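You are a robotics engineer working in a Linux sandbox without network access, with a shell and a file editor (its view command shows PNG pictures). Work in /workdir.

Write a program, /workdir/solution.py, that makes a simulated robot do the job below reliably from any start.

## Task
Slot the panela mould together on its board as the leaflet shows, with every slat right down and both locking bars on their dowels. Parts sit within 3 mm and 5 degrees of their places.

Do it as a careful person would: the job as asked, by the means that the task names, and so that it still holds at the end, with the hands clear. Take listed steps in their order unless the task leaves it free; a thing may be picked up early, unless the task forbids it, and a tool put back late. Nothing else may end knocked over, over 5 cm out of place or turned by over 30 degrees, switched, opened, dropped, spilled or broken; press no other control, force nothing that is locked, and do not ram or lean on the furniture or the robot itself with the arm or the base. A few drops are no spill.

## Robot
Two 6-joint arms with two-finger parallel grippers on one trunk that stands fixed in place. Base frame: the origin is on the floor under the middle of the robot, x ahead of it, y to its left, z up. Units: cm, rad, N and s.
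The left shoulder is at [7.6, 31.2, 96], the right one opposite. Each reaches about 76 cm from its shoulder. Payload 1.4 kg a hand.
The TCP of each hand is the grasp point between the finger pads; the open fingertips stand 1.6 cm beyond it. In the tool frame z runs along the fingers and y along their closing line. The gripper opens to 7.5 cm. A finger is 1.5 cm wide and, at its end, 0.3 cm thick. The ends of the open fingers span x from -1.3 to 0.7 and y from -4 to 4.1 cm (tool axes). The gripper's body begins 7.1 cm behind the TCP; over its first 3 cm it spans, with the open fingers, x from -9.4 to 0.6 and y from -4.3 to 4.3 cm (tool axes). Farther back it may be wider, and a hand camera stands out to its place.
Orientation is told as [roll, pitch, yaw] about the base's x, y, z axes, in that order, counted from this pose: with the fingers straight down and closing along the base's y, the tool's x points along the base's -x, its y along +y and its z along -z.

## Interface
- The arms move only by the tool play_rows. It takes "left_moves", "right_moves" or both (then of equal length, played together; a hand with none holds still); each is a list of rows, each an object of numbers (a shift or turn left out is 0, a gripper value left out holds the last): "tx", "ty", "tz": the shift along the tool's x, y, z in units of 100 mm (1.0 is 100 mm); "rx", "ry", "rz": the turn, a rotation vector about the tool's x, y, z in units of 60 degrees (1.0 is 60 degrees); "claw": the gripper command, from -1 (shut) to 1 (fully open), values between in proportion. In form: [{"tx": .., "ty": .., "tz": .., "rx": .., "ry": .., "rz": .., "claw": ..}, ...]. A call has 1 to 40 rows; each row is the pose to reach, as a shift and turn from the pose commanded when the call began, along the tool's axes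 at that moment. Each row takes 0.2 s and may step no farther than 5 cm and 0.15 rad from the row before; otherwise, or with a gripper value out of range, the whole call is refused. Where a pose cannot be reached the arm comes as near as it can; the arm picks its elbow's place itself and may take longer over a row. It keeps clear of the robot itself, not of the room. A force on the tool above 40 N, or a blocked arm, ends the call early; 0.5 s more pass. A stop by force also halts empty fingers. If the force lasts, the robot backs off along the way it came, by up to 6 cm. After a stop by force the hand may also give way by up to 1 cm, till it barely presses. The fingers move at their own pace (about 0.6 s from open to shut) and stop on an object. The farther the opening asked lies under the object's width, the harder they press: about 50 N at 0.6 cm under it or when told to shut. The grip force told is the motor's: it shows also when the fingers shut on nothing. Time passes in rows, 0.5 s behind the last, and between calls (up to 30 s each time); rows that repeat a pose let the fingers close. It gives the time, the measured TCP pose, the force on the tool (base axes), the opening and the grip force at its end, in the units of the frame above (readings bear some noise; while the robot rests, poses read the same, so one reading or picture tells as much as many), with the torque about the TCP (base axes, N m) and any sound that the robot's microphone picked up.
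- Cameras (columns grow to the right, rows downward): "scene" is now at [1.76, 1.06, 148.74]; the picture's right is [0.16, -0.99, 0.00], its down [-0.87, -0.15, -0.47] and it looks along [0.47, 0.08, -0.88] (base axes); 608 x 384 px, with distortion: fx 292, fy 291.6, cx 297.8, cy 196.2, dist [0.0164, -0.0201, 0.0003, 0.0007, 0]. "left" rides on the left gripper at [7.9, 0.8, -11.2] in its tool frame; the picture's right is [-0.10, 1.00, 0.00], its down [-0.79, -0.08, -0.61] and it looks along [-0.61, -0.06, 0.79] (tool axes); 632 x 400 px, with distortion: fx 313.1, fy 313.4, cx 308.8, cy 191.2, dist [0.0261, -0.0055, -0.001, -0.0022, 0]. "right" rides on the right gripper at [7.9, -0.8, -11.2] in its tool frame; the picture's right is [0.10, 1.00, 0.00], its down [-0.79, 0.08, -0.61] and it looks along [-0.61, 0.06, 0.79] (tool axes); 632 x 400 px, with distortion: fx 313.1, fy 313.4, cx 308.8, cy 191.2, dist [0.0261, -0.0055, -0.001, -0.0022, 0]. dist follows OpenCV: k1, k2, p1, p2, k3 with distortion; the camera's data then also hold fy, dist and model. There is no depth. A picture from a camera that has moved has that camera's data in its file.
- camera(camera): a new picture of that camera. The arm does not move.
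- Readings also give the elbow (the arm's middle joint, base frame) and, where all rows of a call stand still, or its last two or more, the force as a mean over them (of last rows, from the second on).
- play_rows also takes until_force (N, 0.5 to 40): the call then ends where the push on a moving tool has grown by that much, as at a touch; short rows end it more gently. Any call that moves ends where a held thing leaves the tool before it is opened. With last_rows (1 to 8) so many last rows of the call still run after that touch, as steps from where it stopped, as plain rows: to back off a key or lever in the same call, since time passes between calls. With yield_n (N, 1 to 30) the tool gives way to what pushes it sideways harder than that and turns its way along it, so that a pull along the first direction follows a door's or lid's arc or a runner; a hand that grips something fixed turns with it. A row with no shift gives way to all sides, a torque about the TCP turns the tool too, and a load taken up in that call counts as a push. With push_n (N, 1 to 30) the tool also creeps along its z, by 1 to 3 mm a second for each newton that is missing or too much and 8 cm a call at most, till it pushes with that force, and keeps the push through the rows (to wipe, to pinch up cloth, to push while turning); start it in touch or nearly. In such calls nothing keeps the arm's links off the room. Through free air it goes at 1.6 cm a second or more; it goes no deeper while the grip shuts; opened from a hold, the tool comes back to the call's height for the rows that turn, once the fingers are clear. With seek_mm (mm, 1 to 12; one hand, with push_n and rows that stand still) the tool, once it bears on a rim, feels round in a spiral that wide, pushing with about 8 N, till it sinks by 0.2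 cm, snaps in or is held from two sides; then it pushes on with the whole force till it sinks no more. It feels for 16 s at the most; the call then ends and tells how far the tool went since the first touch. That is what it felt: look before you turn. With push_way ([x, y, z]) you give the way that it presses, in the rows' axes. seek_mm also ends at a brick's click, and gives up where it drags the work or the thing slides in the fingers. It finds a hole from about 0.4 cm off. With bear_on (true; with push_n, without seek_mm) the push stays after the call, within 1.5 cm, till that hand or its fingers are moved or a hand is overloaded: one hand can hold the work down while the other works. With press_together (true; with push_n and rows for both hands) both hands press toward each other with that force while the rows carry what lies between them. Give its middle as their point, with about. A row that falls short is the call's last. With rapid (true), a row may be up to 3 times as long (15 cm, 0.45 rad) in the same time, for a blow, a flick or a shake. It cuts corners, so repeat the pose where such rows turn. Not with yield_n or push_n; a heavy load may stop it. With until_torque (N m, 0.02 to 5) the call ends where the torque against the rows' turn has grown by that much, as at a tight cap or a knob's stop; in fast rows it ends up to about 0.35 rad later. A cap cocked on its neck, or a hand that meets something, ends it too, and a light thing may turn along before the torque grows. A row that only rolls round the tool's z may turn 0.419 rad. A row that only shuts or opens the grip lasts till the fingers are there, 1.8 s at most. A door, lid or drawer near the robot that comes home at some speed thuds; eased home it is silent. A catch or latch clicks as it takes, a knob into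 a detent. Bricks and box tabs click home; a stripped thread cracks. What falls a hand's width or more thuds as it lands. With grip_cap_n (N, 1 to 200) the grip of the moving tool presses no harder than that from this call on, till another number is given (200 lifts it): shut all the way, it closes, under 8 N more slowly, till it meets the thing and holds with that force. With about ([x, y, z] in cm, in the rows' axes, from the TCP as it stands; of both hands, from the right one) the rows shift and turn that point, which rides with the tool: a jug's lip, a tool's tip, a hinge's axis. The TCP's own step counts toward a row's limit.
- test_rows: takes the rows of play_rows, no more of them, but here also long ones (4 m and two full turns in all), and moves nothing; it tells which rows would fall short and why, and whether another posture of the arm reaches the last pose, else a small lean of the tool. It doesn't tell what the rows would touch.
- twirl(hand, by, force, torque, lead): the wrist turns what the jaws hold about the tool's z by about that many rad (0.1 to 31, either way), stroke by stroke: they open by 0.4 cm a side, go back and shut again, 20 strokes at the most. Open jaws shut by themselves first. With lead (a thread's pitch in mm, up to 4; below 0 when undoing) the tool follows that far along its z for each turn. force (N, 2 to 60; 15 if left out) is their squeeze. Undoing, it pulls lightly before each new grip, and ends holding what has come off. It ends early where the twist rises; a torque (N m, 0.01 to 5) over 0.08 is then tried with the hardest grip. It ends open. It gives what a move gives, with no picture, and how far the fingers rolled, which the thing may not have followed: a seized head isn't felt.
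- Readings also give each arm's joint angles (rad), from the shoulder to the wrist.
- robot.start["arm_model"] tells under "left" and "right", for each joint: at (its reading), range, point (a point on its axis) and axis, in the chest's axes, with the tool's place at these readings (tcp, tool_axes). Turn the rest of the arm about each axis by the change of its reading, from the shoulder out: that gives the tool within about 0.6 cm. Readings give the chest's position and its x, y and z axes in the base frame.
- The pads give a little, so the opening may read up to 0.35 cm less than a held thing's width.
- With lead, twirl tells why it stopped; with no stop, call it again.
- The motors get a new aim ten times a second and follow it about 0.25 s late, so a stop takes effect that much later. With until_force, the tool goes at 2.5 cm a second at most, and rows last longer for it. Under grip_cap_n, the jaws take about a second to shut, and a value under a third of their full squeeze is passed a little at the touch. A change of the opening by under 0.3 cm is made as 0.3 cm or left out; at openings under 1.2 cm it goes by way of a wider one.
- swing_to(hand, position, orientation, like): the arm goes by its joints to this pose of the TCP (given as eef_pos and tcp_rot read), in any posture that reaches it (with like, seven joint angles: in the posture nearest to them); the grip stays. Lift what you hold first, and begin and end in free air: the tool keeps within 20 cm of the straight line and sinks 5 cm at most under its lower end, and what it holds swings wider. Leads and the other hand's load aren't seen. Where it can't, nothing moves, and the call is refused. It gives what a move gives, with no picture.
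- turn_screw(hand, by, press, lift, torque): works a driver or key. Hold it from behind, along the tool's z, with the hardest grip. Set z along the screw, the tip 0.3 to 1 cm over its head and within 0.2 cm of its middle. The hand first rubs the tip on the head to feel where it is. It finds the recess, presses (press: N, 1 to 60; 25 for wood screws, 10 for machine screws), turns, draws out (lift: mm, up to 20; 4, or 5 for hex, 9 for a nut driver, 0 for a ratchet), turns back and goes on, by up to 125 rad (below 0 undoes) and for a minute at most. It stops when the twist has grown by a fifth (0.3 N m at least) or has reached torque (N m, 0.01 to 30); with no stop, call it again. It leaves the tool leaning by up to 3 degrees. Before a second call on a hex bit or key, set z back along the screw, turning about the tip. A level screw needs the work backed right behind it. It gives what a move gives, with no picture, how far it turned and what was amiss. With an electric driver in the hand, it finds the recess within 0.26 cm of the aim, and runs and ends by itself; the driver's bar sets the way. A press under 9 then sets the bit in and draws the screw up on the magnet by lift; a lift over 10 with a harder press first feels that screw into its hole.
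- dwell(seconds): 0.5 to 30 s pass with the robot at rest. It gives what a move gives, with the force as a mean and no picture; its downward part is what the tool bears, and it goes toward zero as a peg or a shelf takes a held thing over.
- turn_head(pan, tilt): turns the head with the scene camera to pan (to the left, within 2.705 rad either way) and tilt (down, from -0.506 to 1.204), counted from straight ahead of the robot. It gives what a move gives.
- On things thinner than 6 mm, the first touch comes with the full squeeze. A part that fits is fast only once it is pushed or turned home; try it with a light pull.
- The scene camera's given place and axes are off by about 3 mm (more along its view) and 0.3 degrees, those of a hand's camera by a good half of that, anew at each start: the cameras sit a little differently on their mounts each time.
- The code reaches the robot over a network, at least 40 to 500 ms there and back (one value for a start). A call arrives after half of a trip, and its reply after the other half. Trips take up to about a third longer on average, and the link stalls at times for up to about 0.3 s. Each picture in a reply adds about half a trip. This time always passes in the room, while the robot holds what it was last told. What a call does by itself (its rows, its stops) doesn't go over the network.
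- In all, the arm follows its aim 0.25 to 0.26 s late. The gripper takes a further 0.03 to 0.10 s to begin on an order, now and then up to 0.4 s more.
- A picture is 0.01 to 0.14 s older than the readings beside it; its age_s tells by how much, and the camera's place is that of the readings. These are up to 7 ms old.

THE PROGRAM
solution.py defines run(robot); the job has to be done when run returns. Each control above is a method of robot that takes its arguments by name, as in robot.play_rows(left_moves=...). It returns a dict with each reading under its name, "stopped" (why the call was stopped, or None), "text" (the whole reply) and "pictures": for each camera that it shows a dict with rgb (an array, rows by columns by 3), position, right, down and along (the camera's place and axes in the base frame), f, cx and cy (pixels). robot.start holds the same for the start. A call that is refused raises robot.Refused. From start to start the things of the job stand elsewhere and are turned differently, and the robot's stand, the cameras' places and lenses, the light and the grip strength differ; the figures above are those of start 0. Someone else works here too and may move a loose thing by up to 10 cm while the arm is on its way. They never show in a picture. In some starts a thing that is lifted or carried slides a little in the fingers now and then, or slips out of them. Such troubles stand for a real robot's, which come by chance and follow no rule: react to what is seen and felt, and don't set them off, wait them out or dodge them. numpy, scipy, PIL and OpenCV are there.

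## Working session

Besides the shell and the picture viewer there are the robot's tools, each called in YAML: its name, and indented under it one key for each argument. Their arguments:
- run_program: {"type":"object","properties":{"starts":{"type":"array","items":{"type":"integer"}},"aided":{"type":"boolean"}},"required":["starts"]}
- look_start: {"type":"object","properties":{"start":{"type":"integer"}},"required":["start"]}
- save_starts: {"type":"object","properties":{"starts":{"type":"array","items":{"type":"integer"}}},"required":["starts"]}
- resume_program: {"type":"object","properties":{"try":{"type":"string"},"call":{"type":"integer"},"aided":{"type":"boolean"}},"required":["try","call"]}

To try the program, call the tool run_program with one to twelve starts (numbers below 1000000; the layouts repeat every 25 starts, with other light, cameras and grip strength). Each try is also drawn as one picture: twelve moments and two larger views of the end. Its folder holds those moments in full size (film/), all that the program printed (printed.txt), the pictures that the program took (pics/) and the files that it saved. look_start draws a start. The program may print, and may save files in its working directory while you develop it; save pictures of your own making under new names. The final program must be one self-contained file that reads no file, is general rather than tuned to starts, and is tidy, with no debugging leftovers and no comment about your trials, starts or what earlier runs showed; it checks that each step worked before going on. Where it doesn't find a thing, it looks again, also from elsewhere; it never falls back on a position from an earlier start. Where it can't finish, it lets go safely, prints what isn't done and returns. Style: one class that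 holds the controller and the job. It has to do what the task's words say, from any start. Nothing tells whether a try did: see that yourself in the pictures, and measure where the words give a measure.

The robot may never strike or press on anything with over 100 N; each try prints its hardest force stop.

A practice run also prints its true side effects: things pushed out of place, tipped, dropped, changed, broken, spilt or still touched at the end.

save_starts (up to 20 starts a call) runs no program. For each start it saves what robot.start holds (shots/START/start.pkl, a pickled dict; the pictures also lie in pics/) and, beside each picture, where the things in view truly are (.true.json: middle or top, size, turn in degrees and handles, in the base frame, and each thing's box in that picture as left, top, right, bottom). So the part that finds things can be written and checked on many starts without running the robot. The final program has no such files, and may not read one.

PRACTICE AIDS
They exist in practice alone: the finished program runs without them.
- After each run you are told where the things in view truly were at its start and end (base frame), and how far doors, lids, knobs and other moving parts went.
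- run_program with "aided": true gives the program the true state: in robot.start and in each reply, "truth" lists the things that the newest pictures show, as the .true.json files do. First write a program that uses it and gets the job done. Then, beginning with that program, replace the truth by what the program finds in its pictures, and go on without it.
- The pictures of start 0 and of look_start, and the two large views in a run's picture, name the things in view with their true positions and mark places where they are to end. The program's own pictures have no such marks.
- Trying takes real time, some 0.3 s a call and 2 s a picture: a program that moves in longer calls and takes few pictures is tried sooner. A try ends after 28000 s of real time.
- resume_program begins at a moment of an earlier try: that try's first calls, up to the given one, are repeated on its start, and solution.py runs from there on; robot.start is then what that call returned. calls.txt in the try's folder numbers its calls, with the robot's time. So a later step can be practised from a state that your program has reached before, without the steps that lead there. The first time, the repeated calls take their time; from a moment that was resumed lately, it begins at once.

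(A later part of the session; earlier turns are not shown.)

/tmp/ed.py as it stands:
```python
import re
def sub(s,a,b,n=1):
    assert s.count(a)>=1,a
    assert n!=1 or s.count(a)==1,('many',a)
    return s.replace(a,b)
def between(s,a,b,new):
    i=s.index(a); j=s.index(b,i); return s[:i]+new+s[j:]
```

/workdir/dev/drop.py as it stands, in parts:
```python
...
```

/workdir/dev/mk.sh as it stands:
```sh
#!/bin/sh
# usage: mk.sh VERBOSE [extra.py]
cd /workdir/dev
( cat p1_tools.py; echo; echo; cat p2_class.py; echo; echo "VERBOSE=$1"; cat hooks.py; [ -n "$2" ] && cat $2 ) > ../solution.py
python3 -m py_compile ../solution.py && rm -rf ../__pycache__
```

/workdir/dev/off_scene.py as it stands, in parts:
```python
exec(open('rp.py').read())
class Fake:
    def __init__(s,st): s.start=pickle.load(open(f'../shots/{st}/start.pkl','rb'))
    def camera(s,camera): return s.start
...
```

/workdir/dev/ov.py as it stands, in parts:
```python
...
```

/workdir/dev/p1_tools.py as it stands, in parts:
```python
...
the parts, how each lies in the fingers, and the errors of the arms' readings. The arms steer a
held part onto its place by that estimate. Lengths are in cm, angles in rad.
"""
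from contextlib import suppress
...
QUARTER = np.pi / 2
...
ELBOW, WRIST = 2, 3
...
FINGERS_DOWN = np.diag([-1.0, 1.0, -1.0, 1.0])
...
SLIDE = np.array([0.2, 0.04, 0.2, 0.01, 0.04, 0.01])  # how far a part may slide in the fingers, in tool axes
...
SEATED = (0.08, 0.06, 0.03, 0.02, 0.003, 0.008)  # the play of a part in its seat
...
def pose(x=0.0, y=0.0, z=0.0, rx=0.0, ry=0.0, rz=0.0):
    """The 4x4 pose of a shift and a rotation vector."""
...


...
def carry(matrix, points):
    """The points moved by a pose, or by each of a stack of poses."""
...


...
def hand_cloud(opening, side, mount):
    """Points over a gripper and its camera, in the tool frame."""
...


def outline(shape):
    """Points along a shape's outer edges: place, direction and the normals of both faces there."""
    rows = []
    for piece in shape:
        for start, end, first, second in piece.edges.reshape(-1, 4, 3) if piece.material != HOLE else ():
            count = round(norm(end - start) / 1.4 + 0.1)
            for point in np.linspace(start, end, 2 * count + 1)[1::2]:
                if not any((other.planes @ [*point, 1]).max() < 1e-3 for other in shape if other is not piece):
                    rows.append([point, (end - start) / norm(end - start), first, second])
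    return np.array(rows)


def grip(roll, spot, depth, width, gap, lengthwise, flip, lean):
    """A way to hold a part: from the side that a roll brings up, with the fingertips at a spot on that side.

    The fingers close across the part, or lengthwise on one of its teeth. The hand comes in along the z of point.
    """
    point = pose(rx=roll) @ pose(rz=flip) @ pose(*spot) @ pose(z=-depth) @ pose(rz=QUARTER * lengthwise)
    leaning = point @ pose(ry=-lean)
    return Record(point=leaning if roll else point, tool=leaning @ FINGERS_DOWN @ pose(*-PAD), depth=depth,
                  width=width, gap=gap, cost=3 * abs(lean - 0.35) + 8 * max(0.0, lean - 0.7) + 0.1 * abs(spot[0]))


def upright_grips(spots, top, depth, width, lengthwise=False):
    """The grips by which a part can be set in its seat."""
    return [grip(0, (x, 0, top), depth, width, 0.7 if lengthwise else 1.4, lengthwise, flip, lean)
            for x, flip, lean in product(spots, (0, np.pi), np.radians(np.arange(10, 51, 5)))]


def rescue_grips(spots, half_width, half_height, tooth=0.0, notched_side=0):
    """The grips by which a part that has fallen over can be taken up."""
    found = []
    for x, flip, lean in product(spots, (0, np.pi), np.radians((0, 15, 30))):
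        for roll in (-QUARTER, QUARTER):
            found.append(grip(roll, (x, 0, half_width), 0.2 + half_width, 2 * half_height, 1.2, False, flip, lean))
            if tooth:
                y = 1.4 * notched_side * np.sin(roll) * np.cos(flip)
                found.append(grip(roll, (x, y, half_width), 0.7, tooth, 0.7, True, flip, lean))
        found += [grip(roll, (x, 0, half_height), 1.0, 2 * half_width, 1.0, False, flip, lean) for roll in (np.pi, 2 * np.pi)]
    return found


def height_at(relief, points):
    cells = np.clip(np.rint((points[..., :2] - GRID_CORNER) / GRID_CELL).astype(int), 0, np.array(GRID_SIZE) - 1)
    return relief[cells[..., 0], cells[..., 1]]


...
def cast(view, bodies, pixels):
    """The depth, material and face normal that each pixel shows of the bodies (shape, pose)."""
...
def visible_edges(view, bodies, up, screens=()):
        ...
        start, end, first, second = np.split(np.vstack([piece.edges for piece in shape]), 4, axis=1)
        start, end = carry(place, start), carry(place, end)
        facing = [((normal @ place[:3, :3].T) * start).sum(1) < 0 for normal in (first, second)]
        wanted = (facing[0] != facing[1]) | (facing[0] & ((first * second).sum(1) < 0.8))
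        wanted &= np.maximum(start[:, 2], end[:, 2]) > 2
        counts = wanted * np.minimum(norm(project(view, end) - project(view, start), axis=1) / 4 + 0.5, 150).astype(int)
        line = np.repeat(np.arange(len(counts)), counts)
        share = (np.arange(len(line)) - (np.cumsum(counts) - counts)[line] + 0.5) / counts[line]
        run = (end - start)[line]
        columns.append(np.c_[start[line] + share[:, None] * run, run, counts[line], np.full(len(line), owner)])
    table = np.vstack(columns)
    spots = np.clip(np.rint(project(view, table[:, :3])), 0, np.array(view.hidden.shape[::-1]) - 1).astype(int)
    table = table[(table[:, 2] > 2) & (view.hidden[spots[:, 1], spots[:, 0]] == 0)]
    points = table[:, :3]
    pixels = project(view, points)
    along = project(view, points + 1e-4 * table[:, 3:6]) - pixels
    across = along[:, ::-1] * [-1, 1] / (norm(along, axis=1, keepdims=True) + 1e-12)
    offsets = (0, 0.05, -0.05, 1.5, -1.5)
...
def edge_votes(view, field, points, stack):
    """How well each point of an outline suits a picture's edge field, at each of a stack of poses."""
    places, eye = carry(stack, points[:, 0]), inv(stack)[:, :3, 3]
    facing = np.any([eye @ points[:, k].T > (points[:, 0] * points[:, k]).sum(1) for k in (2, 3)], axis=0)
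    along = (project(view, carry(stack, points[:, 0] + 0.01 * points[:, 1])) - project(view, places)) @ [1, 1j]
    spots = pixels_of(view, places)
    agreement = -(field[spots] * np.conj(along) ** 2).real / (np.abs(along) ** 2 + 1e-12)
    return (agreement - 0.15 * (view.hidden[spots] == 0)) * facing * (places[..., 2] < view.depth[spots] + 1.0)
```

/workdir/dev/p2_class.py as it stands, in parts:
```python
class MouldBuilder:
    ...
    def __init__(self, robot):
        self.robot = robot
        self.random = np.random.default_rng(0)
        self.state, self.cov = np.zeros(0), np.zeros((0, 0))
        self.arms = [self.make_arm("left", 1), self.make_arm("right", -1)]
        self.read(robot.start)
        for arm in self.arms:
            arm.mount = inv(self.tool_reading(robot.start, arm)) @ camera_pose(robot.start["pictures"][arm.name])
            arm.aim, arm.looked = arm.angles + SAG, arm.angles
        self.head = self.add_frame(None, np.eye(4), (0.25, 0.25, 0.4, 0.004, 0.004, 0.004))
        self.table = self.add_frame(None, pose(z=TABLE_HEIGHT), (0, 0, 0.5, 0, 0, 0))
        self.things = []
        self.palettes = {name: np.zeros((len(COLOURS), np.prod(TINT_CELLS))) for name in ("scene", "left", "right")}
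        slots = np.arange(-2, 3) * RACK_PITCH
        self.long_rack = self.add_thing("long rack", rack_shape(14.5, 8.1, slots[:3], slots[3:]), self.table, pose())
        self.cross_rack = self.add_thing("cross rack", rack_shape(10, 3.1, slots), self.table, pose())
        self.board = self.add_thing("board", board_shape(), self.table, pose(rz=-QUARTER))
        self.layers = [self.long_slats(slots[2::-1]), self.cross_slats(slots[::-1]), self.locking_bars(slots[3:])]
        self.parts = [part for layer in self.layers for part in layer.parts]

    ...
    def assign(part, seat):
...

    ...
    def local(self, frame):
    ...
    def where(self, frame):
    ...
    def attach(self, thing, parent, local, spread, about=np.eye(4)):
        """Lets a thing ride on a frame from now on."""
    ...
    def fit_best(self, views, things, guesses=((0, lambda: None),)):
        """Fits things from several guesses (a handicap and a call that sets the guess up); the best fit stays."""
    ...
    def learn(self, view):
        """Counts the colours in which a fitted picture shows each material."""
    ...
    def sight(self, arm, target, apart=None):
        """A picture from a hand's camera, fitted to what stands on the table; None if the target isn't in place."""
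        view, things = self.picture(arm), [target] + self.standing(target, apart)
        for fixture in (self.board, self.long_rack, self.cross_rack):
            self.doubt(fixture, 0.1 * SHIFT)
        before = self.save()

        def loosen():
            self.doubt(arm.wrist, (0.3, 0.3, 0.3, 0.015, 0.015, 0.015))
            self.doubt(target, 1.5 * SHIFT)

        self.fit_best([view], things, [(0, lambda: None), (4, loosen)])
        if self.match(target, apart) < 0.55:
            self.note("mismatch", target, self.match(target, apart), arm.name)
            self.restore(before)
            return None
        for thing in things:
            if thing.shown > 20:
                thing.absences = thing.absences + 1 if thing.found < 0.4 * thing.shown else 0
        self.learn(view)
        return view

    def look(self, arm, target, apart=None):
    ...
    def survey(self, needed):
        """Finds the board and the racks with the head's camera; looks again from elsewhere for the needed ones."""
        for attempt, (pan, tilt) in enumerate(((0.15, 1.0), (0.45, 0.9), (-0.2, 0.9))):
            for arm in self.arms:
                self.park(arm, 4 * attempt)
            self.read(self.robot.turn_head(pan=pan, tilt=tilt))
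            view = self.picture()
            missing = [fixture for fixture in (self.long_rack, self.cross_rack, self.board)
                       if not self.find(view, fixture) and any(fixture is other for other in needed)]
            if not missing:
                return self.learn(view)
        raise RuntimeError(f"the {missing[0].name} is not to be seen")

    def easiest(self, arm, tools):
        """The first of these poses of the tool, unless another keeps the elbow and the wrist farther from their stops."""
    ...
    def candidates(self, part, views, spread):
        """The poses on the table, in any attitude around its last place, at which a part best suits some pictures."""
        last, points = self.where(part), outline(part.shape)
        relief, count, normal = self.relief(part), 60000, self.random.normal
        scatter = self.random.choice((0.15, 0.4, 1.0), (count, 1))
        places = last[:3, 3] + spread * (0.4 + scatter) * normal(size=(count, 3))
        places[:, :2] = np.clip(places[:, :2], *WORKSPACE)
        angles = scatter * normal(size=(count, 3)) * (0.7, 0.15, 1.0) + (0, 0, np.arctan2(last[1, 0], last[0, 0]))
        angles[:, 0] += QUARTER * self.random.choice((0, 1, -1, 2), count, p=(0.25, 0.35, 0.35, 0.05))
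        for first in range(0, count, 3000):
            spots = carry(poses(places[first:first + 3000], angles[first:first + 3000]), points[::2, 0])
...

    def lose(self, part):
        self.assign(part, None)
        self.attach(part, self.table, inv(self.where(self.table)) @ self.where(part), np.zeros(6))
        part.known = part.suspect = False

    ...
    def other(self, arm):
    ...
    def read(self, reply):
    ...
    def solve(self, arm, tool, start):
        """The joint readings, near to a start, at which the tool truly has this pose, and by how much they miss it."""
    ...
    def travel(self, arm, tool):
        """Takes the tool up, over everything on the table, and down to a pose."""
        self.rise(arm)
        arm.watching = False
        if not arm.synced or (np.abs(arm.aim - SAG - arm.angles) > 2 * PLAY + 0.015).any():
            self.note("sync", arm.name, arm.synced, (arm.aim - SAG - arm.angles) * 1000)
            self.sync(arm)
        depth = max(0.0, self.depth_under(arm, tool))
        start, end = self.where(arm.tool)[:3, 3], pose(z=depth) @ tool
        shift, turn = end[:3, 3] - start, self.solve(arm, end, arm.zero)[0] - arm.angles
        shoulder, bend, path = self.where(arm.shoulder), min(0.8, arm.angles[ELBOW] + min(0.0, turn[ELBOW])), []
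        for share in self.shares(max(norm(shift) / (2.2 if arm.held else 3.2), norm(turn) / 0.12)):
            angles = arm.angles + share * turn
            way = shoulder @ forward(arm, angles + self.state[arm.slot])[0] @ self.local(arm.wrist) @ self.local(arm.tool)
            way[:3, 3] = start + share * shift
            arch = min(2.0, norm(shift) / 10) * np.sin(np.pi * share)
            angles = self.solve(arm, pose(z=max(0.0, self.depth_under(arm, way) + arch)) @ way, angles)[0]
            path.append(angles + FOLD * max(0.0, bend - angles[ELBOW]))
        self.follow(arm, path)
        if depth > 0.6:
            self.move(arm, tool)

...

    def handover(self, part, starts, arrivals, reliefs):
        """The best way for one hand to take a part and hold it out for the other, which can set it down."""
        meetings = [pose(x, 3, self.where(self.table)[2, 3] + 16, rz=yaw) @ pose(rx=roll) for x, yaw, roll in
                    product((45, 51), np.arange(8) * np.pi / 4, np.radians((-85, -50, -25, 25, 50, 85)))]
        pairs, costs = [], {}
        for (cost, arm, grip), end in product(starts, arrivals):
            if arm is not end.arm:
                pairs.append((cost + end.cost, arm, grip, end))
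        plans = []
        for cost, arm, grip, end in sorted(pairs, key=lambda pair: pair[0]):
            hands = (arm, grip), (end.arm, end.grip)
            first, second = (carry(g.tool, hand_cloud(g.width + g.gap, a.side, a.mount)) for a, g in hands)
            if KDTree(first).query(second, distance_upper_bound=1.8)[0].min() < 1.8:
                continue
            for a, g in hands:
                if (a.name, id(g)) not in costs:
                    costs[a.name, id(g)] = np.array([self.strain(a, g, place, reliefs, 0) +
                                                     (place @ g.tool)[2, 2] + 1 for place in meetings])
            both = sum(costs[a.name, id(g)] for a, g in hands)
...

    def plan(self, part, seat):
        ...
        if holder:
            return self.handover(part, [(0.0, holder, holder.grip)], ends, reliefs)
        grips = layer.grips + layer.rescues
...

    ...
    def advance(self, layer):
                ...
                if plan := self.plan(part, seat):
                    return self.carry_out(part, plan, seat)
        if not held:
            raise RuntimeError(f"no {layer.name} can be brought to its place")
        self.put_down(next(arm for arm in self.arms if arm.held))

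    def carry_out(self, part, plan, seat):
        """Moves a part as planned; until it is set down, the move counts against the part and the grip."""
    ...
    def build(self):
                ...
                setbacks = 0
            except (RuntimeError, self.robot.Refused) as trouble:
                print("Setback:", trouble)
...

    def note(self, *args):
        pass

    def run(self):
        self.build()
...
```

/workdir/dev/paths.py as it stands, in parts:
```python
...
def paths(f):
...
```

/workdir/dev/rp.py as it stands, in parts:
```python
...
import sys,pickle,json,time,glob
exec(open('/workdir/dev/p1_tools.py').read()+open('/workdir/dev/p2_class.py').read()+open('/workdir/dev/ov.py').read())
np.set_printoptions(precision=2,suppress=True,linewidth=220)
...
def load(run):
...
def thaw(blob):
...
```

```bash
cd /workdir/dev; cat > /tmp/w3.py <<'E'
exec(open('/workdir/dev/rp.py').read())
def cloud(b,a,tool):
    q=b.solve(a,tool,a.zero)[0]+b.state[a.slot]
    M=np.eye(4); piv=[]
    for j,ch in enumerate(q-a.zero):
        piv.append(carry(M,a.pivots[j])[0] if carry(M,a.pivots[j]).ndim>1 else carry(M,a.pivots[j]))
        st=pose(0,0,0,*a.screws[j,3:]*ch); st[:3,3]=a.pivots[j]-st[:3,:3]@a.pivots[j]; M=M@st
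    piv=carry(b.where(a.shoulder),np.array(piv))
    links=np.vstack([np.linspace(p,q_,8) for p,q_ in zip(piv[2:],piv[3:])])
    return carry(tool,hand_cloud(7.5,a.side,a.mount)),links
def dist(A,B):
    return min(KDTree(A[0]).query(B[0])[0].min(),KDTree(A[0]).query(B[1])[0].min()-4,KDTree(A[1]).query(B[0])[0].min()-4,KDTree(A[1]).query(B[1])[0].min()-8)
for f in sorted(glob.glob('/workdir/runs/01[01]*/log.pkl')):
    L=pickle.load(open(f,'rb')); out=[]; last=None
    for sn in L['snaps']:
        if sn['where'][:3]!=['sight','look','lower']: continue
        b=thaw(sn['before']); w=next((a for a in b.arms if a.watching),None)
        if not w or sn['arm']==w.name: continue
        o=b.other(w)
        if not o.held: continue
        P=b.where(o.held); spot=np.r_[P[:2,3],74.5+5.8+(2.7 if 'bar' in o.held.name else 0)]
        if abs(P[1,3]-b.where(b.board)[1,3])>15: continue
        w.high[3]=1.42
        new=b.easiest(w,[pose(*spot, rz=-w.side * turn) @ pose(ry=-lean) @ pose(-8.5, 0, 23) @ FINGERS_DOWN for turn, lean in product((1.45, 1.3, 1.15), (0.55, 0.7))])
        C=cloud(b,o,b.where(o.tool)); N=cloud(b,w,new); held=carry(P,outline(o.held.shape)[:,0]) if 0 else carry(P,o.held.corners)
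        out.append((dist(C,cloud(b,w,b.where(w.tool))),dist(C,N),KDTree(N[0]).query(held)[0].min(),N[0][:,2].min()))
    out=np.array(out); print(f.split('/')[3],out.min(0))
E
time python3 /tmp/w3.py
```

```text
010_start11 [ 7.84  7.2  10.2  90.68]
010_start16 [ 8.09  7.66 10.07 90.68]
010_start17 [ 8.43  8.76  9.68 90.68]
010_start18 [ 8.56  7.3  10.3  90.68]
011_start0 [ 6.96  6.91  8.59 90.68]
011_start19 [ 7.23  6.84  8.59 90.68]
011_start3 [ 6.68  6.49  8.52 90.68]
011_start4 [ 6.81  6.64  8.36 90.68]
real	0m12.888s
user	0m10.896s
sys	0m1.325s
```

```bash
cd /workdir/dev; ./mk.sh 1; tail -3 ../solution.py
```

```text
    print(' '*4000); print('real',round(time.time()-t0),'t',round(d.robot.last['t']),'calls',d.robot.n,'pics',len(d.snaps),'seated',[sum(s.part is not None for s in l.seats) for l in d.layers],'; '.join(d.robot.events)[:700])
    pickle.dump(dict(snaps=d.snaps,calls=d.robot.calls,start={k:v for k,v in robot.start.items()},end=d.snapshot()),open('log.pkl','wb'))
DEV=[Dev]
```

run_program:
  starts: [19,35,41,30]
  aided: true

```text
start 19: the program ran to its end; ended at 813 s after 513 calls; force stops 0; side effects: none; picture: runs/012_start19/film.png
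truly, at the start (base frame, cm): mould board middle [58.5, 7.2, 78.4], turned -91.0 degrees; long slat middle [54.5, 40.8, 77.3], turned 9.0 degrees; long slat middle [55.2, 36.3, 77.3], turned 9.0 degrees; long slat middle [55.9, 31.9, 77.3], turned 9.0 degrees; cross slat middle [51.9, -15.6, 77.3], turned 3.0 degrees; cross slat middle [52.1, -20.1, 77.3], turned 3.0 degrees; cross slat middle [52.4, -24.6, 77.3], turned 3.0 degrees; cross slat middle [52.6, -29.1, 77.3], turned 3.0 degrees; cross slat middle [52.9, -33.5, 77.3], turned 3.0 degrees; locking bar middle [53.1, 49.7, 76.8], turned 9.0 degrees; locking bar middle [53.8, 45.2, 76.8], turned 9.0 degrees; long slat rack middle [54.5, 40.8, 75.4], turned -81.0 degrees; cross slat rack middle [52.4, -24.6, 75.4], turned -87.0 degrees
truly, at the end (base frame, cm): mould board middle [58.5, 7.3, 78.4], turned -91.0 degrees; long slat middle [64.7, 7.3, 78.3], turned -91.0 degrees; long slat middle [58.5, 7.4, 78.3], turned -91.0 degrees; long slat middle [52.3, 7.5, 78.3], turned -91.0 degrees; cross slat middle [58.7, 18.2, 78.3], turned -1.0 degrees; cross slat middle [58.6, 12.8, 78.3], turned -1.0 degrees; cross slat middle [58.5, 7.4, 78.3], turned -1.0 degrees; cross slat middle [58.4, 2.0, 78.3], turned -1.0 degrees; cross slat middle [58.4, -3.4, 78.3], turned -1.0 degrees; locking bar middle [58.8, 20.4, 81.0], turned -1.0 degrees; locking bar middle [58.2, -5.8, 81.0], turned -1.0 degrees; long slat rack middle [54.5, 40.8, 75.4], turned -81.0 degrees; cross slat rack middle [52.4, -24.6, 75.4], turned -87.0 degrees
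                                                                                                                                                                                                                                                                                                                                                                                                                                                                                                                                                                                                                                                                                                                                                                                                                                                                                                                                                                                                                                                                                                                                                                                                                                                                                                                                                                                                                                                                                                                                                                                                                                                                                                                                                                                                                                                                                                                                                                                                                                                                                                                                                                                                                                                                                                                                                                                                                                                                                                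                                              
real 1189 t 813 calls 513 pics 135 seated [3, 5, 2]

start 35: the program ran to its end; ended at 692 s after 445 calls; force stops 0; side effects: none; picture: runs/012_start35/film.png
truly, at the start (base frame, cm): mould board middle [56.1, 9.0, 78.4], turned -90.0 degrees; long slat middle [55.8, 42.2, 77.3], turned 14.0 degrees; long slat middle [56.9, 37.8, 77.3], turned 14.0 degrees; long slat middle [57.9, 33.4, 77.3], turned 14.0 degrees; cross slat middle [55.1, -14.6, 77.3], turned -3.0 degrees; cross slat middle [54.9, -19.1, 77.3], turned -3.0 degrees; cross slat middle [54.6, -23.6, 77.3], turned -3.0 degrees; cross slat middle [54.3, -28.1, 77.3], turned -3.0 degrees; cross slat middle [54.1, -32.6, 77.3], turned -3.0 degrees; locking bar middle [53.6, 50.9, 76.8], turned 14.0 degrees; locking bar middle [54.7, 46.5, 76.8], turned 14.0 degrees; long slat rack middle [55.8, 42.2, 75.4], turned -76.0 degrees; cross slat rack middle [54.6, -23.6, 75.4], turned -93.0 degrees
truly, at the end (base frame, cm): mould board middle [56.2, 9.0, 78.4], turned -90.0 degrees; long slat middle [62.3, 9.0, 78.3], turned -90.0 degrees; long slat middle [56.1, 9.0, 78.3], turned -90.0 degrees; long slat middle [49.9, 8.9, 78.3], turned 90.0 degrees; cross slat middle [56.1, 19.8, 78.3], turned 0.0 degrees; cross slat middle [56.1, 14.4, 78.3], turned 0.0 degrees; cross slat middle [56.1, 9.0, 78.3], turned 0.0 degrees; cross slat middle [56.1, 3.6, 78.3], turned 1.0 degrees; cross slat middle [56.1, -1.8, 78.3], turned 0.0 degrees; locking bar middle [56.1, 22.0, 81.0], turned 0.0 degrees; locking bar middle [56.3, -4.2, 81.0], turned 1.0 degrees; long slat rack middle [55.8, 42.2, 75.4], turned -76.0 degrees; cross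 slat rack middle [54.6, -23.7, 75.4], turned -93.0 degrees
                                                                                                                                                                                                                                                                                                                                                                                                                                                                                                                                                                                                                                                                                                                                                                                                                                                                                                                                                                                                                                                                                                                                                                                                                                                                                                                                                                                                                                                                                                                                                                                                                                                                                                                                                                                                                                                                                                                                                                                                                                                                                                                                                                                                                                                                                                                                                                                                                                    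                                                                                                          
real 1006 t 692 calls 445 pics 117 seated [3, 5, 2]

start 41: the program ran to its end; ended at 939 s after 637 calls; force stops 0; side effects: none; picture: runs/012_start41/film.png
truly, at the start (base frame, cm): mould board middle [58.3, 7.9, 78.4], turned -90.0 degrees; long slat middle [52.4, 41.5, 77.3], turned 5.0 degrees; long slat middle [52.8, 37.0, 77.3], turned 5.0 degrees; long slat middle [53.2, 32.6, 77.3], turned 5.0 degrees; cross slat middle [53.6, -16.2, 77.3], turned 7.0 degrees; cross slat middle [54.1, -20.7, 77.3], turned 7.0 degrees; cross slat middle [54.6, -25.2, 77.3], turned 7.0 degrees; cross slat middle [55.1, -29.6, 77.3], turned 7.0 degrees; cross slat middle [55.6, -34.1, 77.3], turned 7.0 degrees; locking bar middle [51.6, 50.5, 76.8], turned 5.0 degrees; locking bar middle [52.0, 46.0, 76.8], turned 5.0 degrees; cross slat rack middle [54.6, -25.2, 75.4], turned -83.0 degrees; long slat rack middle [52.4, 41.5, 75.4], turned -85.0 degrees
truly, at the end (base frame, cm): mould board middle [58.3, 7.9, 78.4], turned -90.0 degrees; long slat middle [64.4, 7.9, 78.3], turned -90.0 degrees; long slat middle [58.2, 7.9, 78.3], turned -90.0 degrees; long slat middle [52.0, 7.8, 78.3], turned -90.0 degrees; cross slat middle [58.2, 18.7, 78.3], turned 0.0 degrees; cross slat middle [58.2, 13.3, 78.3], turned 0.0 degrees; cross slat middle [58.2, 7.9, 78.3], turned 0.0 degrees; cross slat middle [58.2, 2.5, 78.3], turned 0.0 degrees; cross slat middle [58.2, -2.9, 78.3], turned 1.0 degrees; locking bar middle [58.2, 21.0, 81.0], turned 0.0 degrees; locking bar middle [58.3, -5.2, 81.0], turned 1.0 degrees; long slat rack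 middle [52.4, 41.5, 75.4], turned -85.0 degrees; cross slat rack middle [54.6, -25.2, 75.4], turned -83.0 degrees
                                                                                                                                                                                                                                                                                                                                                                                                                                                                                                                                                                                                                                                                                                                                                                                                                                                                                                                                                                                                                                                                                                                                                                                                                                                                                                                                                                                                                                                                                                                                                                                                                                                                                                                                                                                                                                                                                                                                                                                                                                                                                                                                                                                                                                                                                                                                                                             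                                                                                                                      
real 1341 t 939 calls 637 pics 147 seated [3, 5, 2] #103:a long slat slipped out of the fingers

start 30: the program ran to its end; ended at 846 s after 530 calls; force stops 0; side effects: none; picture: runs/012_start30/film.png
truly, at the start (base frame, cm): mould board middle [56.9, 9.2, 78.4], turned -87.0 degrees; long slat middle [54.5, 41.8, 77.3], turned -10.0 degrees; long slat middle [53.6, 37.4, 77.3], turned -10.0 degrees; long slat middle [52.8, 33.0, 77.3], turned -10.0 degrees; cross slat middle [49.7, -16.8, 77.3], turned 11.0 degrees; cross slat middle [50.5, -21.2, 77.3], turned 11.0 degrees; cross slat middle [51.4, -25.6, 77.3], turned 11.0 degrees; cross slat middle [52.3, -30.0, 77.3], turned 11.0 degrees; cross slat middle [53.2, -34.4, 77.3], turned 11.0 degrees; locking bar middle [56.1, 50.7, 76.8], turned -10.0 degrees; locking bar middle [55.3, 46.2, 76.8], turned -10.0 degrees; long slat rack middle [54.5, 41.8, 75.4], turned -100.0 degrees; cross slat rack middle [51.4, -25.6, 75.4], turned -79.0 degrees
truly, at the end (base frame, cm): mould board middle [56.9, 9.2, 78.4], turned -87.0 degrees; long slat middle [63.0, 9.5, 78.3], turned -87.0 degrees; long slat middle [56.8, 9.3, 78.3], turned -87.0 degrees; long slat middle [50.7, 9.0, 78.3], turned -87.0 degrees; cross slat middle [56.3, 20.1, 78.3], turned 3.0 degrees; cross slat middle [56.6, 14.7, 78.3], turned 3.0 degrees; cross slat middle [56.9, 9.3, 78.3], turned 3.0 degrees; cross slat middle [57.0, 3.9, 78.3], turned 3.0 degrees; cross slat middle [57.3, -1.5, 78.3], turned 3.0 degrees; locking bar middle [56.3, 22.3, 81.0], turned 2.0 degrees; locking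 bar middle [57.5, -3.9, 81.0], turned 3.0 degrees; long slat rack middle [54.5, 41.8, 75.4], turned -100.0 degrees; cross slat rack middle [51.4, -25.6, 75.4], turned -79.0 degrees
                                                                                                                                                                                                                                                                                                                                                                                                                                                                                                                                                                                                                                                                                                                                                                                                                                                                                                                                                                                                                                                                                                                                                                                                                                                                                                                                                                                                                                                                                                                                                                                                                                                                                                                                                                                                                                                                                                                                                                                                                                                                                                                                                                                                                                                                                                          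                                                                                                                                                                                                                                    
real 1224 t 846 calls 530 pics 139 seated [3, 5, 2]
```

```bash
cd /workdir/dev; python3 stat.py 012; echo; python3 stat.py 010 011 | tail -3; grep -h -c . ../runs/012*/printed.txt; grep -n "Setback\|mismatch\|sync\|lookout\|hunt\|REFUSED\|STOPPED" ../runs/012*/printed.txt | cut -c1-220; grep -n "^==" ../runs/012_start41/printed.txt | cut -c1-170; cat > /tmp/p2.py <<'E'
exec(open('/workdir/dev/paths.py').read().split("if __name__")[0])
A=sum((paths(f) for f in sorted(glob.glob('/workdir/runs/012*/log.pkl'))),[])
P=[x for x in A if len(x[3])>8]
print(len(P),'paths; with elbow<0.6:',sum(x[3][:,2].min()<0.6 for x in P),'<0.5',sum(x[3][:,2].min()<0.5 for x in P),'J4>1.4',sum(x[3][:,3].max()>1.4 for x in P))
S=sorted(((norm(x[6]),x[0],x[1],x[2],x[4][2]) for x in A),reverse=True); print(S[:8])
for x in A:
    d=x[3][-1]-x[4]
    if not x[5] and abs(d[3])>0.05 and len(x[3])>6: print(x[:3],x[3][-1],d*1000,x[6],x[7])
E
python3 /tmp/p2.py
```

```text
012_start30 long over #74 [-0.07  0.01  2.19  0.04  0.16  0.21] m0.92/131 true [[-0.01 -0.1   1.9 ]] yaw -1.0 tilt 0 | blocked #80 long slat [1.34 1.55] | #84 [ 0.18  0.09  1.02 -0.28 -2.85  0.03]
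012_start35 cross over #230 [-0.04  0.05  2.26  0.46  0.2  -0.22] m0.85/82 true [[-0.2  0.   2.7]] yaw 90.0 tilt 1 | blocked #235 cross slat [1.76 1.67] | #239 [ 0.01 -0.01  0.16  0.28 -0.88 -0.05
long 13 est rms [0.06 0.06] true rms [0.1  0.09 0.55] max [0.2  0.11 1.  ] blocked 1.0
cross 27 est rms [0.04 0.06] true rms [0.14 0.1  0.61] max [0.21 0.21 1.  ] blocked 1.0
locking 8 est rms [0.06 0.05] true rms [0.11 0.06 0.5 ] max [0.2 0.1 1. ] blocked 0.0

long 25 est rms [0.08 0.06] true rms [0.08 0.1  0.69] max [0.21 0.2  2.  ] blocked 2.0
cross 50 est rms [0.05 0.05] true rms [0.11 0.09 0.76] max [0.25 0.21 3.  ] blocked 2.0
locking 16 est rms [0.06 0.05] true rms [0.13 0.12 0.75] max [0.32 0.22 1.  ] blocked 1.0
203
213
180
222
../runs/012_start19/printed.txt:1:   sync #0 right False [0. 0. 0. 0. 0. 0.]
../runs/012_start19/printed.txt:7:   sync #7 left False [-0.48 -0.08  0.09 -0.01  0.   -0.48]
../runs/012_start19/printed.txt:184:   sync #468 left True [  1.42  23.57 -49.07  32.31   0.3    0.73]
../runs/012_start30/printed.txt:1:   sync #0 right False [0. 0. 0. 0. 0. 0.]
../runs/012_start30/printed.txt:7:   sync #7 left False [-0. -0.  0.  0. -0. -0.]
../runs/012_start30/printed.txt:193:   sync #491 left True [ -1.72  22.06 -71.42  44.23  -0.89   2.57]
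../runs/012_start35/printed.txt:1:   sync #0 left False [0. 0. 0. 0. 0. 0.]
../runs/012_start35/printed.txt:2:   sync #2 right False [-0.88 -0.3   0.33 -0.02  0.    1.12]
../runs/012_start41/printed.txt:1:   sync #0 left False [0. 0. 0. 0. 0. 0.]
../runs/012_start41/printed.txt:2:   sync #2 right False [-0.91 -0.28  0.31 -0.04 -0.   -0.91]
../runs/012_start41/printed.txt:43:   #103 STOPPED stopped in row 14 (left hand): the held thing left the tool; the commanded pose is now the measured one
../runs/012_start41/printed.txt:44:Setback: a long slat slipped out of the fingers
../runs/012_start41/printed.txt:45:   sync #103 left False [ 0. -3.  4. -1.  0.  0.]
../runs/012_start41/printed.txt:48:   hunt #112 long slat [  0.87   0.87 163.58] [52.54 34.92 76.89] [-90.8   -0.1   -2.86] ([52.3, 34.4, 76.8], -3.0, 90)
../runs/012_start41/printed.txt:96:   sync #305 right True [  2.84 -50.38  31.06 -13.79   2.51  -1.72]
8:== #11 t=32 long slat by left to board [0.  6.2 0. ] grip [ -2.7   -0.66   1.97  27.41 -27.41  86.94] cost 1.21 
23:== #47 t=84 long slat by left to board [0. 0. 0.] grip [ -2.7   -0.41   2.07  19.61 -19.61  88.44] cost 0.53 
38:== #92 t=141 long slat by left to board [ 0.  -6.2  0. ] grip [ -2.7   -0.28   2.1   15.69 -15.69  89.  ] cost 0.27 
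49:== #112 t=186 long slat by left to board [ 0.  -6.2  0. ] grip [ -8.25  -1.31   0.    89.44 -11.77 -11.77] cost 4.19 HANDOVER
74:== #211 t=326 cross slat by right to board [10.8  0.  90. ] grip [ -3.63   0.     2.02   0.   -30.     0.  ] cost 4.19 
95:== #305 t=425 cross slat by left to board [-10.8   0.   90. ] grip [ -3.87   0.     1.91   0.   -40.     0.  ] cost 1.35 
111:== #346 t=490 cross slat by right to board [ 5.4  0.  90. ] grip [ -3.07   0.     1.91   0.   -40.     0.  ] cost 3.90 
126:== #388 t=554 cross slat by left to board [-5.4  0.  90. ] grip [ -3.51   0.     2.07   0.   -25.     0.  ] cost 0.58 
141:== #430 t=616 cross slat by right to board [ 0.  0. 90.] grip [ -3.98   0.     1.84   0.   -45.     0.  ] cost 2.73 
156:== #467 t=680 cross slat by right to board [ 5.4  0.  90. ] grip [ -3.07   0.     1.91   0.   -40.     0.  ] cost 1.28 
171:== #505 t=733 cross slat by right to board [10.8  0.  90. ] grip [ -3.63   0.     2.02   0.   -30.     0.  ] cost 1.28 
186:== #549 t=788 locking bar by left to board [13.1  0.  90. ] grip [ -2.77   0.     1.01   0.   -40.     0.  ] cost 1.38 
203:== #591 t=853 locking bar by left to board [-13.1   0.   90. ] grip [ -0.28   0.     1.2    0.   -20.     0.  ] cost 0.00 
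308 paths; with elbow<0.6: 13 <0.5 5 J4>1.4 1
[(np.float64(15.405193929321369), '012_start30', 164, 'right', np.float64(0.7499931531631177)), (np.float64(15.227934856703321), '012_start30', 477, 'left', np.float64(0.6939213822184715)), (np.float64(14.948913003961191), '012_start41', 582, 'left', np.float64(0.8119266761584681)), (np.float64(14.79526951427381), '012_start35', 265, 'right', np.float64(0.6290425489078997)), (np.float64(14.428097587693259), '012_start30', 358, 'right', np.float64(0.7062509438002503)), (np.float64(14.312931216211444), '012_start19', 70, 'left', np.float64(0.8463178493607406)), (np.float64(14.251315728731855), '012_start19', 456, 'left', np.float64(0.8087316453228245)), (np.float64(14.019985734657507), '012_start41', 379, 'right', np.float64(0.9489624139724746))]
```

```bash
cd /workdir/dev; cat > final.sh <<'E'
#!/bin/sh
cd /workdir/dev
python3 - <<'P'
import re
s=open('p1_tools.py').read()+'\n\n'+open('p2_class.py').read()
s=s.replace('    def note(self, *args):\n        pass\n\n','')
s=re.sub(r'(?m)^ *self\.note\(.*\n','',s)
assert 'note' not in s
open('../solution.py','w').write(s)
compile(s,'s','exec')
P
E
chmod +x final.sh; ./final.sh; awk 'length>120{print FILENAME": "FNR": "length": "$0}' p1_tools.py p2_class.py; python3 -m pyflakes ../solution.py 2>&1 | head; python3 -m pycodestyle --max-line-length=120 ../solution.py 2>&1 | head -3; python3 - <<'E'
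import re,ast,collections
s=open('/workdir/solution.py').read()
c=collections.Counter(re.findall(r'[A-Za-z_]\w*',s))
t=ast.parse(s)
names=set()
for n in ast.walk(t):
    if isinstance(n,ast.FunctionDef): names.add(n.name); names|={a.arg for a in n.args.args}
    if isinstance(n,ast.Name) and isinstance(n.ctx,ast.Store): names.add(n.id)
    if isinstance(n,ast.Attribute) and isinstance(n.ctx,ast.Store): names.add(n.attr)
    if isinstance(n,ast.keyword) and n.arg: names.add(n.arg)
    if isinstance(n,ast.alias): names.add(n.asname or n.name)
print('once:',sorted(n for n in names if c[n]==1))
top={n.name for n in t.body if isinstance(n,ast.FunctionDef)}
for f in ast.walk(t):
    if isinstance(f,ast.FunctionDef):
        st={n.id for n in ast.walk(f) if isinstance(n,ast.Name) and isinstance(n.ctx,ast.Store)}|{a.arg for a in f.args.args}
        ld={n.id for n in ast.walk(f) if isinstance(n,ast.Name) and isinstance(n.ctx,ast.Load)}
        if st&top: print('shadow',f.name,st&top)
        if st-ld-{'_','self'}: print('unused',f.name,st-ld-{'_','self'})
E
```

```text
p1_tools.py: 259: 126:         found += [grip(roll, (x, 0, half_height), 1.0, 2 * half_width, 1.0, False, flip, lean) for roll in (np.pi, 2 * np.pi)]
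p1_tools.py: 451: 125:     """The likeness of the colour just inside each point of an outline, at each of a stack of poses; 0 where it is hidden."""
p2_class.py: 51: 121:                        grips=upright_grips((0.0, -2.0), 0.7, 1.0, 1.8), rescues=rescue_grips((-5.0, 0.0, 5.0), 0.9, 0.7),
p2_class.py: 262: 121:         depth, material, _ = cast(view, [(t.shape, inv(camera) @ self.where(t)) for t in self.things if t.known], pixels)
p2_class.py: 366: 122:         """The first of these poses of the tool, unless another keeps the elbow and the wrist farther from their stops."""
p2_class.py: 438: 123:         self.fit_best(views, [part], [(0, partial(self.attach, part, seat.fixture, seat.place, SEATED)) for seat in seats])
p2_class.py: 604: 122:             way = shoulder @ forward(arm, angles + self.state[arm.slot])[0] @ self.local(arm.wrist) @ self.local(arm.tool)
p2_class.py: 733: 122:                 plans.append(Record(cost=cost + both.min(), arm=arm, grip=grip, meeting=meetings[both.argmin()], end=end))
p2_class.py: 806: 123:         self.attach(part, arm.tool, pose(*offset) @ inv(grip.tool), 0.6 * SLIDE + (0, 0.02, 0, 0.005, 0, 0.005), grip.tool)
p2_class.py: 884: 123:         self.attach(part, self.table, inv(self.where(self.table)) @ self.where(part), (0.15, 0.15, 0.3, 0.03, 0.03, 0.015))
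python3.13: No module named pyflakes
python3.13: No module named pycodestyle
once: ['__init__', 'borderMode', 'distance_upper_bound', 'mode', 'orientation', 'p', 'return_inverse']
shadow slat_shape {'outline'}
shadow board_shape {'outline'}
shadow hide {'outline'}
shadow visible_edges {'run'}
shadow opening {'grip'}
shadow strain {'grip'}
shadow holds {'grip'}
shadow handover {'grip'}
unused handover {'part'}
shadow plan {'grip'}
shadow pick {'grip'}
```

```bash
cd /workdir/dev; cat > /tmp/e10.py <<'E'
exec(open('/tmp/ed.py').read())
s=open('p1_tools.py').read()
s=sub(s,"def outline(shape):","def edge_points(shape):")
s=sub(s,"def grip(roll,","def make_grip(roll,")
s=sub(s,"return [grip(0,","return [make_grip(0,")
s=between(s,"    for x, flip, lean in product(spots, (0, np.pi), np.radians((0, 15, 30))):","def height_at",'''    for x, flip, lean in product(spots, (0, np.pi), np.radians((0, 15, 30))):
        make = partial(make_grip, flip=flip, lean=lean)
        for roll in (-QUARTER, QUARTER):
            found.append(make(roll, (x, 0, half_width), 0.2 + half_width, 2 * half_height, 1.2, False))
            if tooth:
                y = 1.4 * notched_side * np.sin(roll) * np.cos(flip)
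                found.append(make(roll, (x, y, half_width), 0.7, tooth, 0.7, True))
        found += [make(roll, (x, 0, half_height), 1.0, 2 * half_width, 1.0, False) for roll in (np.pi, 2 * np.pi)]
    return found


''')
s=sub(s,"The likeness of the colour just inside each point of an outline, at each of a stack of poses; 0 where it is hidden.","The likeness of the colour just inside each edge point, at each of a stack of poses; 0 where it is hidden.")
s=sub(s,"How well each point of an outline suits","How well each edge point suits")
s=sub(s,"run = (end - start)[line]","way = (end - start)[line]")
s=sub(s,"share[:, None] * run, run,","share[:, None] * way, way,")
s=sub(s,'''held part onto its place by that estimate. Lengths are in cm, angles in rad.
''','''held part onto its place by that estimate, with both hands' cameras on it, and each part is checked
in pictures once it is let go. A part that falls or is moved is searched for and taken up again.
Lengths are in cm, angles in rad.
''')
open('p1_tools.py','w').write(s)
s=open('p2_class.py').read()
s=s.replace("outline(part.shape)","edge_points(part.shape)")
s=sub(s,"""grips=upright_grips((0.0, -2.0), 0.7, 1.0, 1.8), rescues=""","""grips=upright_grips((0.0, -2.0), 0.7, 1.0, 1.8),
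                       rescues=""")
s=sub(s,"""        depth, material, _ = cast(view, [(t.shape, inv(camera) @ self.where(t)) for t in self.things if t.known], pixels)
""","""        bodies = [(thing.shape, inv(camera) @ self.where(thing)) for thing in self.things if thing.known]
        depth, material, _ = cast(view, bodies, pixels)
""")
s=sub(s,"The first of these poses of the tool, unless another keeps","The first of these tool poses, unless another keeps")
s=sub(s,"""        self.fit_best(views, [part], [(0, partial(self.attach, part, seat.fixture, seat.place, SEATED)) for seat in seats])
""","""        self.fit_best(views, [part], [
            (0, partial(self.attach, part, seat.fixture, seat.place, SEATED)) for seat in seats])
""")
s=sub(s,"""        shoulder, bend, path = self.where(arm.shoulder), min(0.8, arm.angles[ELBOW] + min(0.0, turn[ELBOW])), []
""","""        shoulder, hand = self.where(arm.shoulder), self.local(arm.wrist) @ self.local(arm.tool)
        bend, path = min(0.8, arm.angles[ELBOW], arm.angles[ELBOW] + turn[ELBOW]), []
""")
s=sub(s,"self.state[arm.slot])[0] @ self.local(arm.wrist) @ self.local(arm.tool)\n            way","self.state[arm.slot])[0] @ hand\n            way")
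s=sub(s,"""                plans.append(Record(cost=cost + both.min(), arm=arm, grip=grip, meeting=meetings[both.argmin()], end=end))
""","""                meeting = meetings[both.argmin()]
                plans.append(Record(cost=cost + both.min(), arm=arm, grip=grip, meeting=meeting, end=end))
""")
s=sub(s,"""        self.attach(part, arm.tool, pose(*offset) @ inv(grip.tool), 0.6 * SLIDE + (0, 0.02, 0, 0.005, 0, 0.005), grip.tool)
""","""        spread = 0.6 * SLIDE + (0, 0.02, 0, 0.005, 0, 0.005)
        self.attach(part, arm.tool, pose(*offset) @ inv(grip.tool), spread, grip.tool)
""")
s=sub(s,"""        self.attach(part, self.table, inv(self.where(self.table)) @ self.where(part), (0.15, 0.15, 0.3, 0.03, 0.03, 0.015))
""","""        self.leave(part, (0.15, 0.15, 0.3, 0.03, 0.03, 0.015))
""")
s=sub(s,"""    def lose(self, part):
        self.assign(part, None)
        self.attach(part, self.table, inv(self.where(self.table)) @ self.where(part), np.zeros(6))
""",'''    def leave(self, part, spread):
        """Takes a part to stay where it is now, within a spread."""
        self.attach(part, self.table, inv(self.where(self.table)) @ self.where(part), spread)

    def lose(self, part):
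        self.assign(part, None)
        self.leave(part, np.zeros(6))
''')
s=sub(s,"def handover(self, part, starts,","def handover(self, starts,")
s=s.replace("self.handover(part, ","self.handover(")
s=sub(s,"""                return self.learn(view)
""","""                self.learn(view)
                return
""")
s=sub(s,"""                    return self.carry_out(part, plan, seat)
""","""                    self.carry_out(part, plan, seat)
                    return
""")
s=sub(s,"""        self.random = np.random.default_rng(0)
""","""        self.troubles = (RuntimeError, np.linalg.LinAlgError, robot.Refused)
        self.random = np.random.default_rng(0)
""")
s=sub(s,"except (RuntimeError, self.robot.Refused) as trouble:","except self.troubles as trouble:",2)
open('p2_class.py','w').write(s)
E
python3 /tmp/e10.py; ./final.sh; awk 'length>120{print FILENAME": "FNR": "length": "$0}' ../solution.py; grep -n "outline(" ../solution.py; wc ../solution.py; sed -i 's/outline(part/edge_points(part/' hu.py ov.py drop.py; python3 plans.py 16 8; grep -n "#" ../solution.py | cut -c1-170
```

```text
206:def hand_outline(opening, side):
219:    pieces = hand_outline(opening, side) + [carry(mount, list(product((-2, 2), (-2, 2), (-3.3, 0.2))))]
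663:            for piece in hand_outline(other.opening, other.side):
 1515  9443 80704 ../solution.py
21:# The mould. Each part's x runs along its length, its z up.
29:# Each material's colour on a top face, and how a side may differ: in shade, in light, against glare.
38:# Colours are counted in cells of redness, yellowness and brightness.
42:# The relief of the table is kept on a grid with this corner, cell and size.
44:WORKSPACE = np.array([[37.0, -47.0], [74.0, 63.0]])  # the part of the table that is searched for a fallen part
46:# The arms: how far a joint trails its aim through friction, how unevenly, and how it sags.
49:FOLD = np.array([0.0, -0.5, 1.0, -0.5, 0.0, 0.0])  # draws the tool in without turning it
56:SLIDE = np.array([0.2, 0.04, 0.2, 0.01, 0.04, 0.01])  # how far a part may slide in the fingers, in tool axes
57:SHIFT = np.array([0.2, 0.2, 0.0, 0.0, 0.0, 0.01])  # how far a touch may shift a thing on the table
58:SEATED = (0.08, 0.06, 0.03, 0.02, 0.003, 0.008)  # the play of a part in its seat
59:DETOUR = 2.0  # the planner's cost of setting a part down on its way
64:# ---------------------------------------------------------------- poses and arm kinematics
137:# ---------------------------------------------------------------- shapes, as lists of convex solids
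271:# ---------------------------------------------------------------- pictures
497:    # ------------------------------------------------------------ the parts and their seats
550:    # ------------------------------------------------------------ the estimate
586:        # The readings are truest in front of the shoulder: a shift of the arm cancels its joints' errors there.
645:    # ------------------------------------------------------------ seeing
973:    # ------------------------------------------------------------ moving
1140:    # ------------------------------------------------------------ planning
1249:    # ------------------------------------------------------------ handling a part
1403:    # ------------------------------------------------------------ the jobTraceback (most recent call last):
  File "/workdir/dev/plans.py", line 4, in <module>
    with contextlib.redirect_stdout(io.StringIO()): b=setup(st,True)
                                                      ~~~~~^^^^^^^^^
  File "<string>", line 6, in setup
  File "<string>", line 476, in __init__
AttributeError: 'Fake' object has no attribute 'Refused'
```

```bash
cd /workdir/dev; sed -i 's/^class Fake:/class Fake:\n    Refused=KeyError/' off_scene.py; python3 plans.py 16 8; md5sum ../solution.py
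```

```text
16 [ 59.   9. -89.] [np.float64(0.83), np.float64(0.85), np.float64(0.92)] l1.4 l0.7 l0.3 rW4.2 l1.4 rW4.2 l1.3 r3.0 r1.3 r0.9 l2.2 l0.1
8 [ 52.   3. -92.] [np.float64(0.81), np.float64(0.8), np.float64(0.88)] l2.0 l0.7 l0.4 rW2.8 l0.5 r1.2 r0.5 r0.2 r0.3 l1.4 l0.0
d1daf533dfaa1b1350e1a9d5b35b562f  ../solution.py
```

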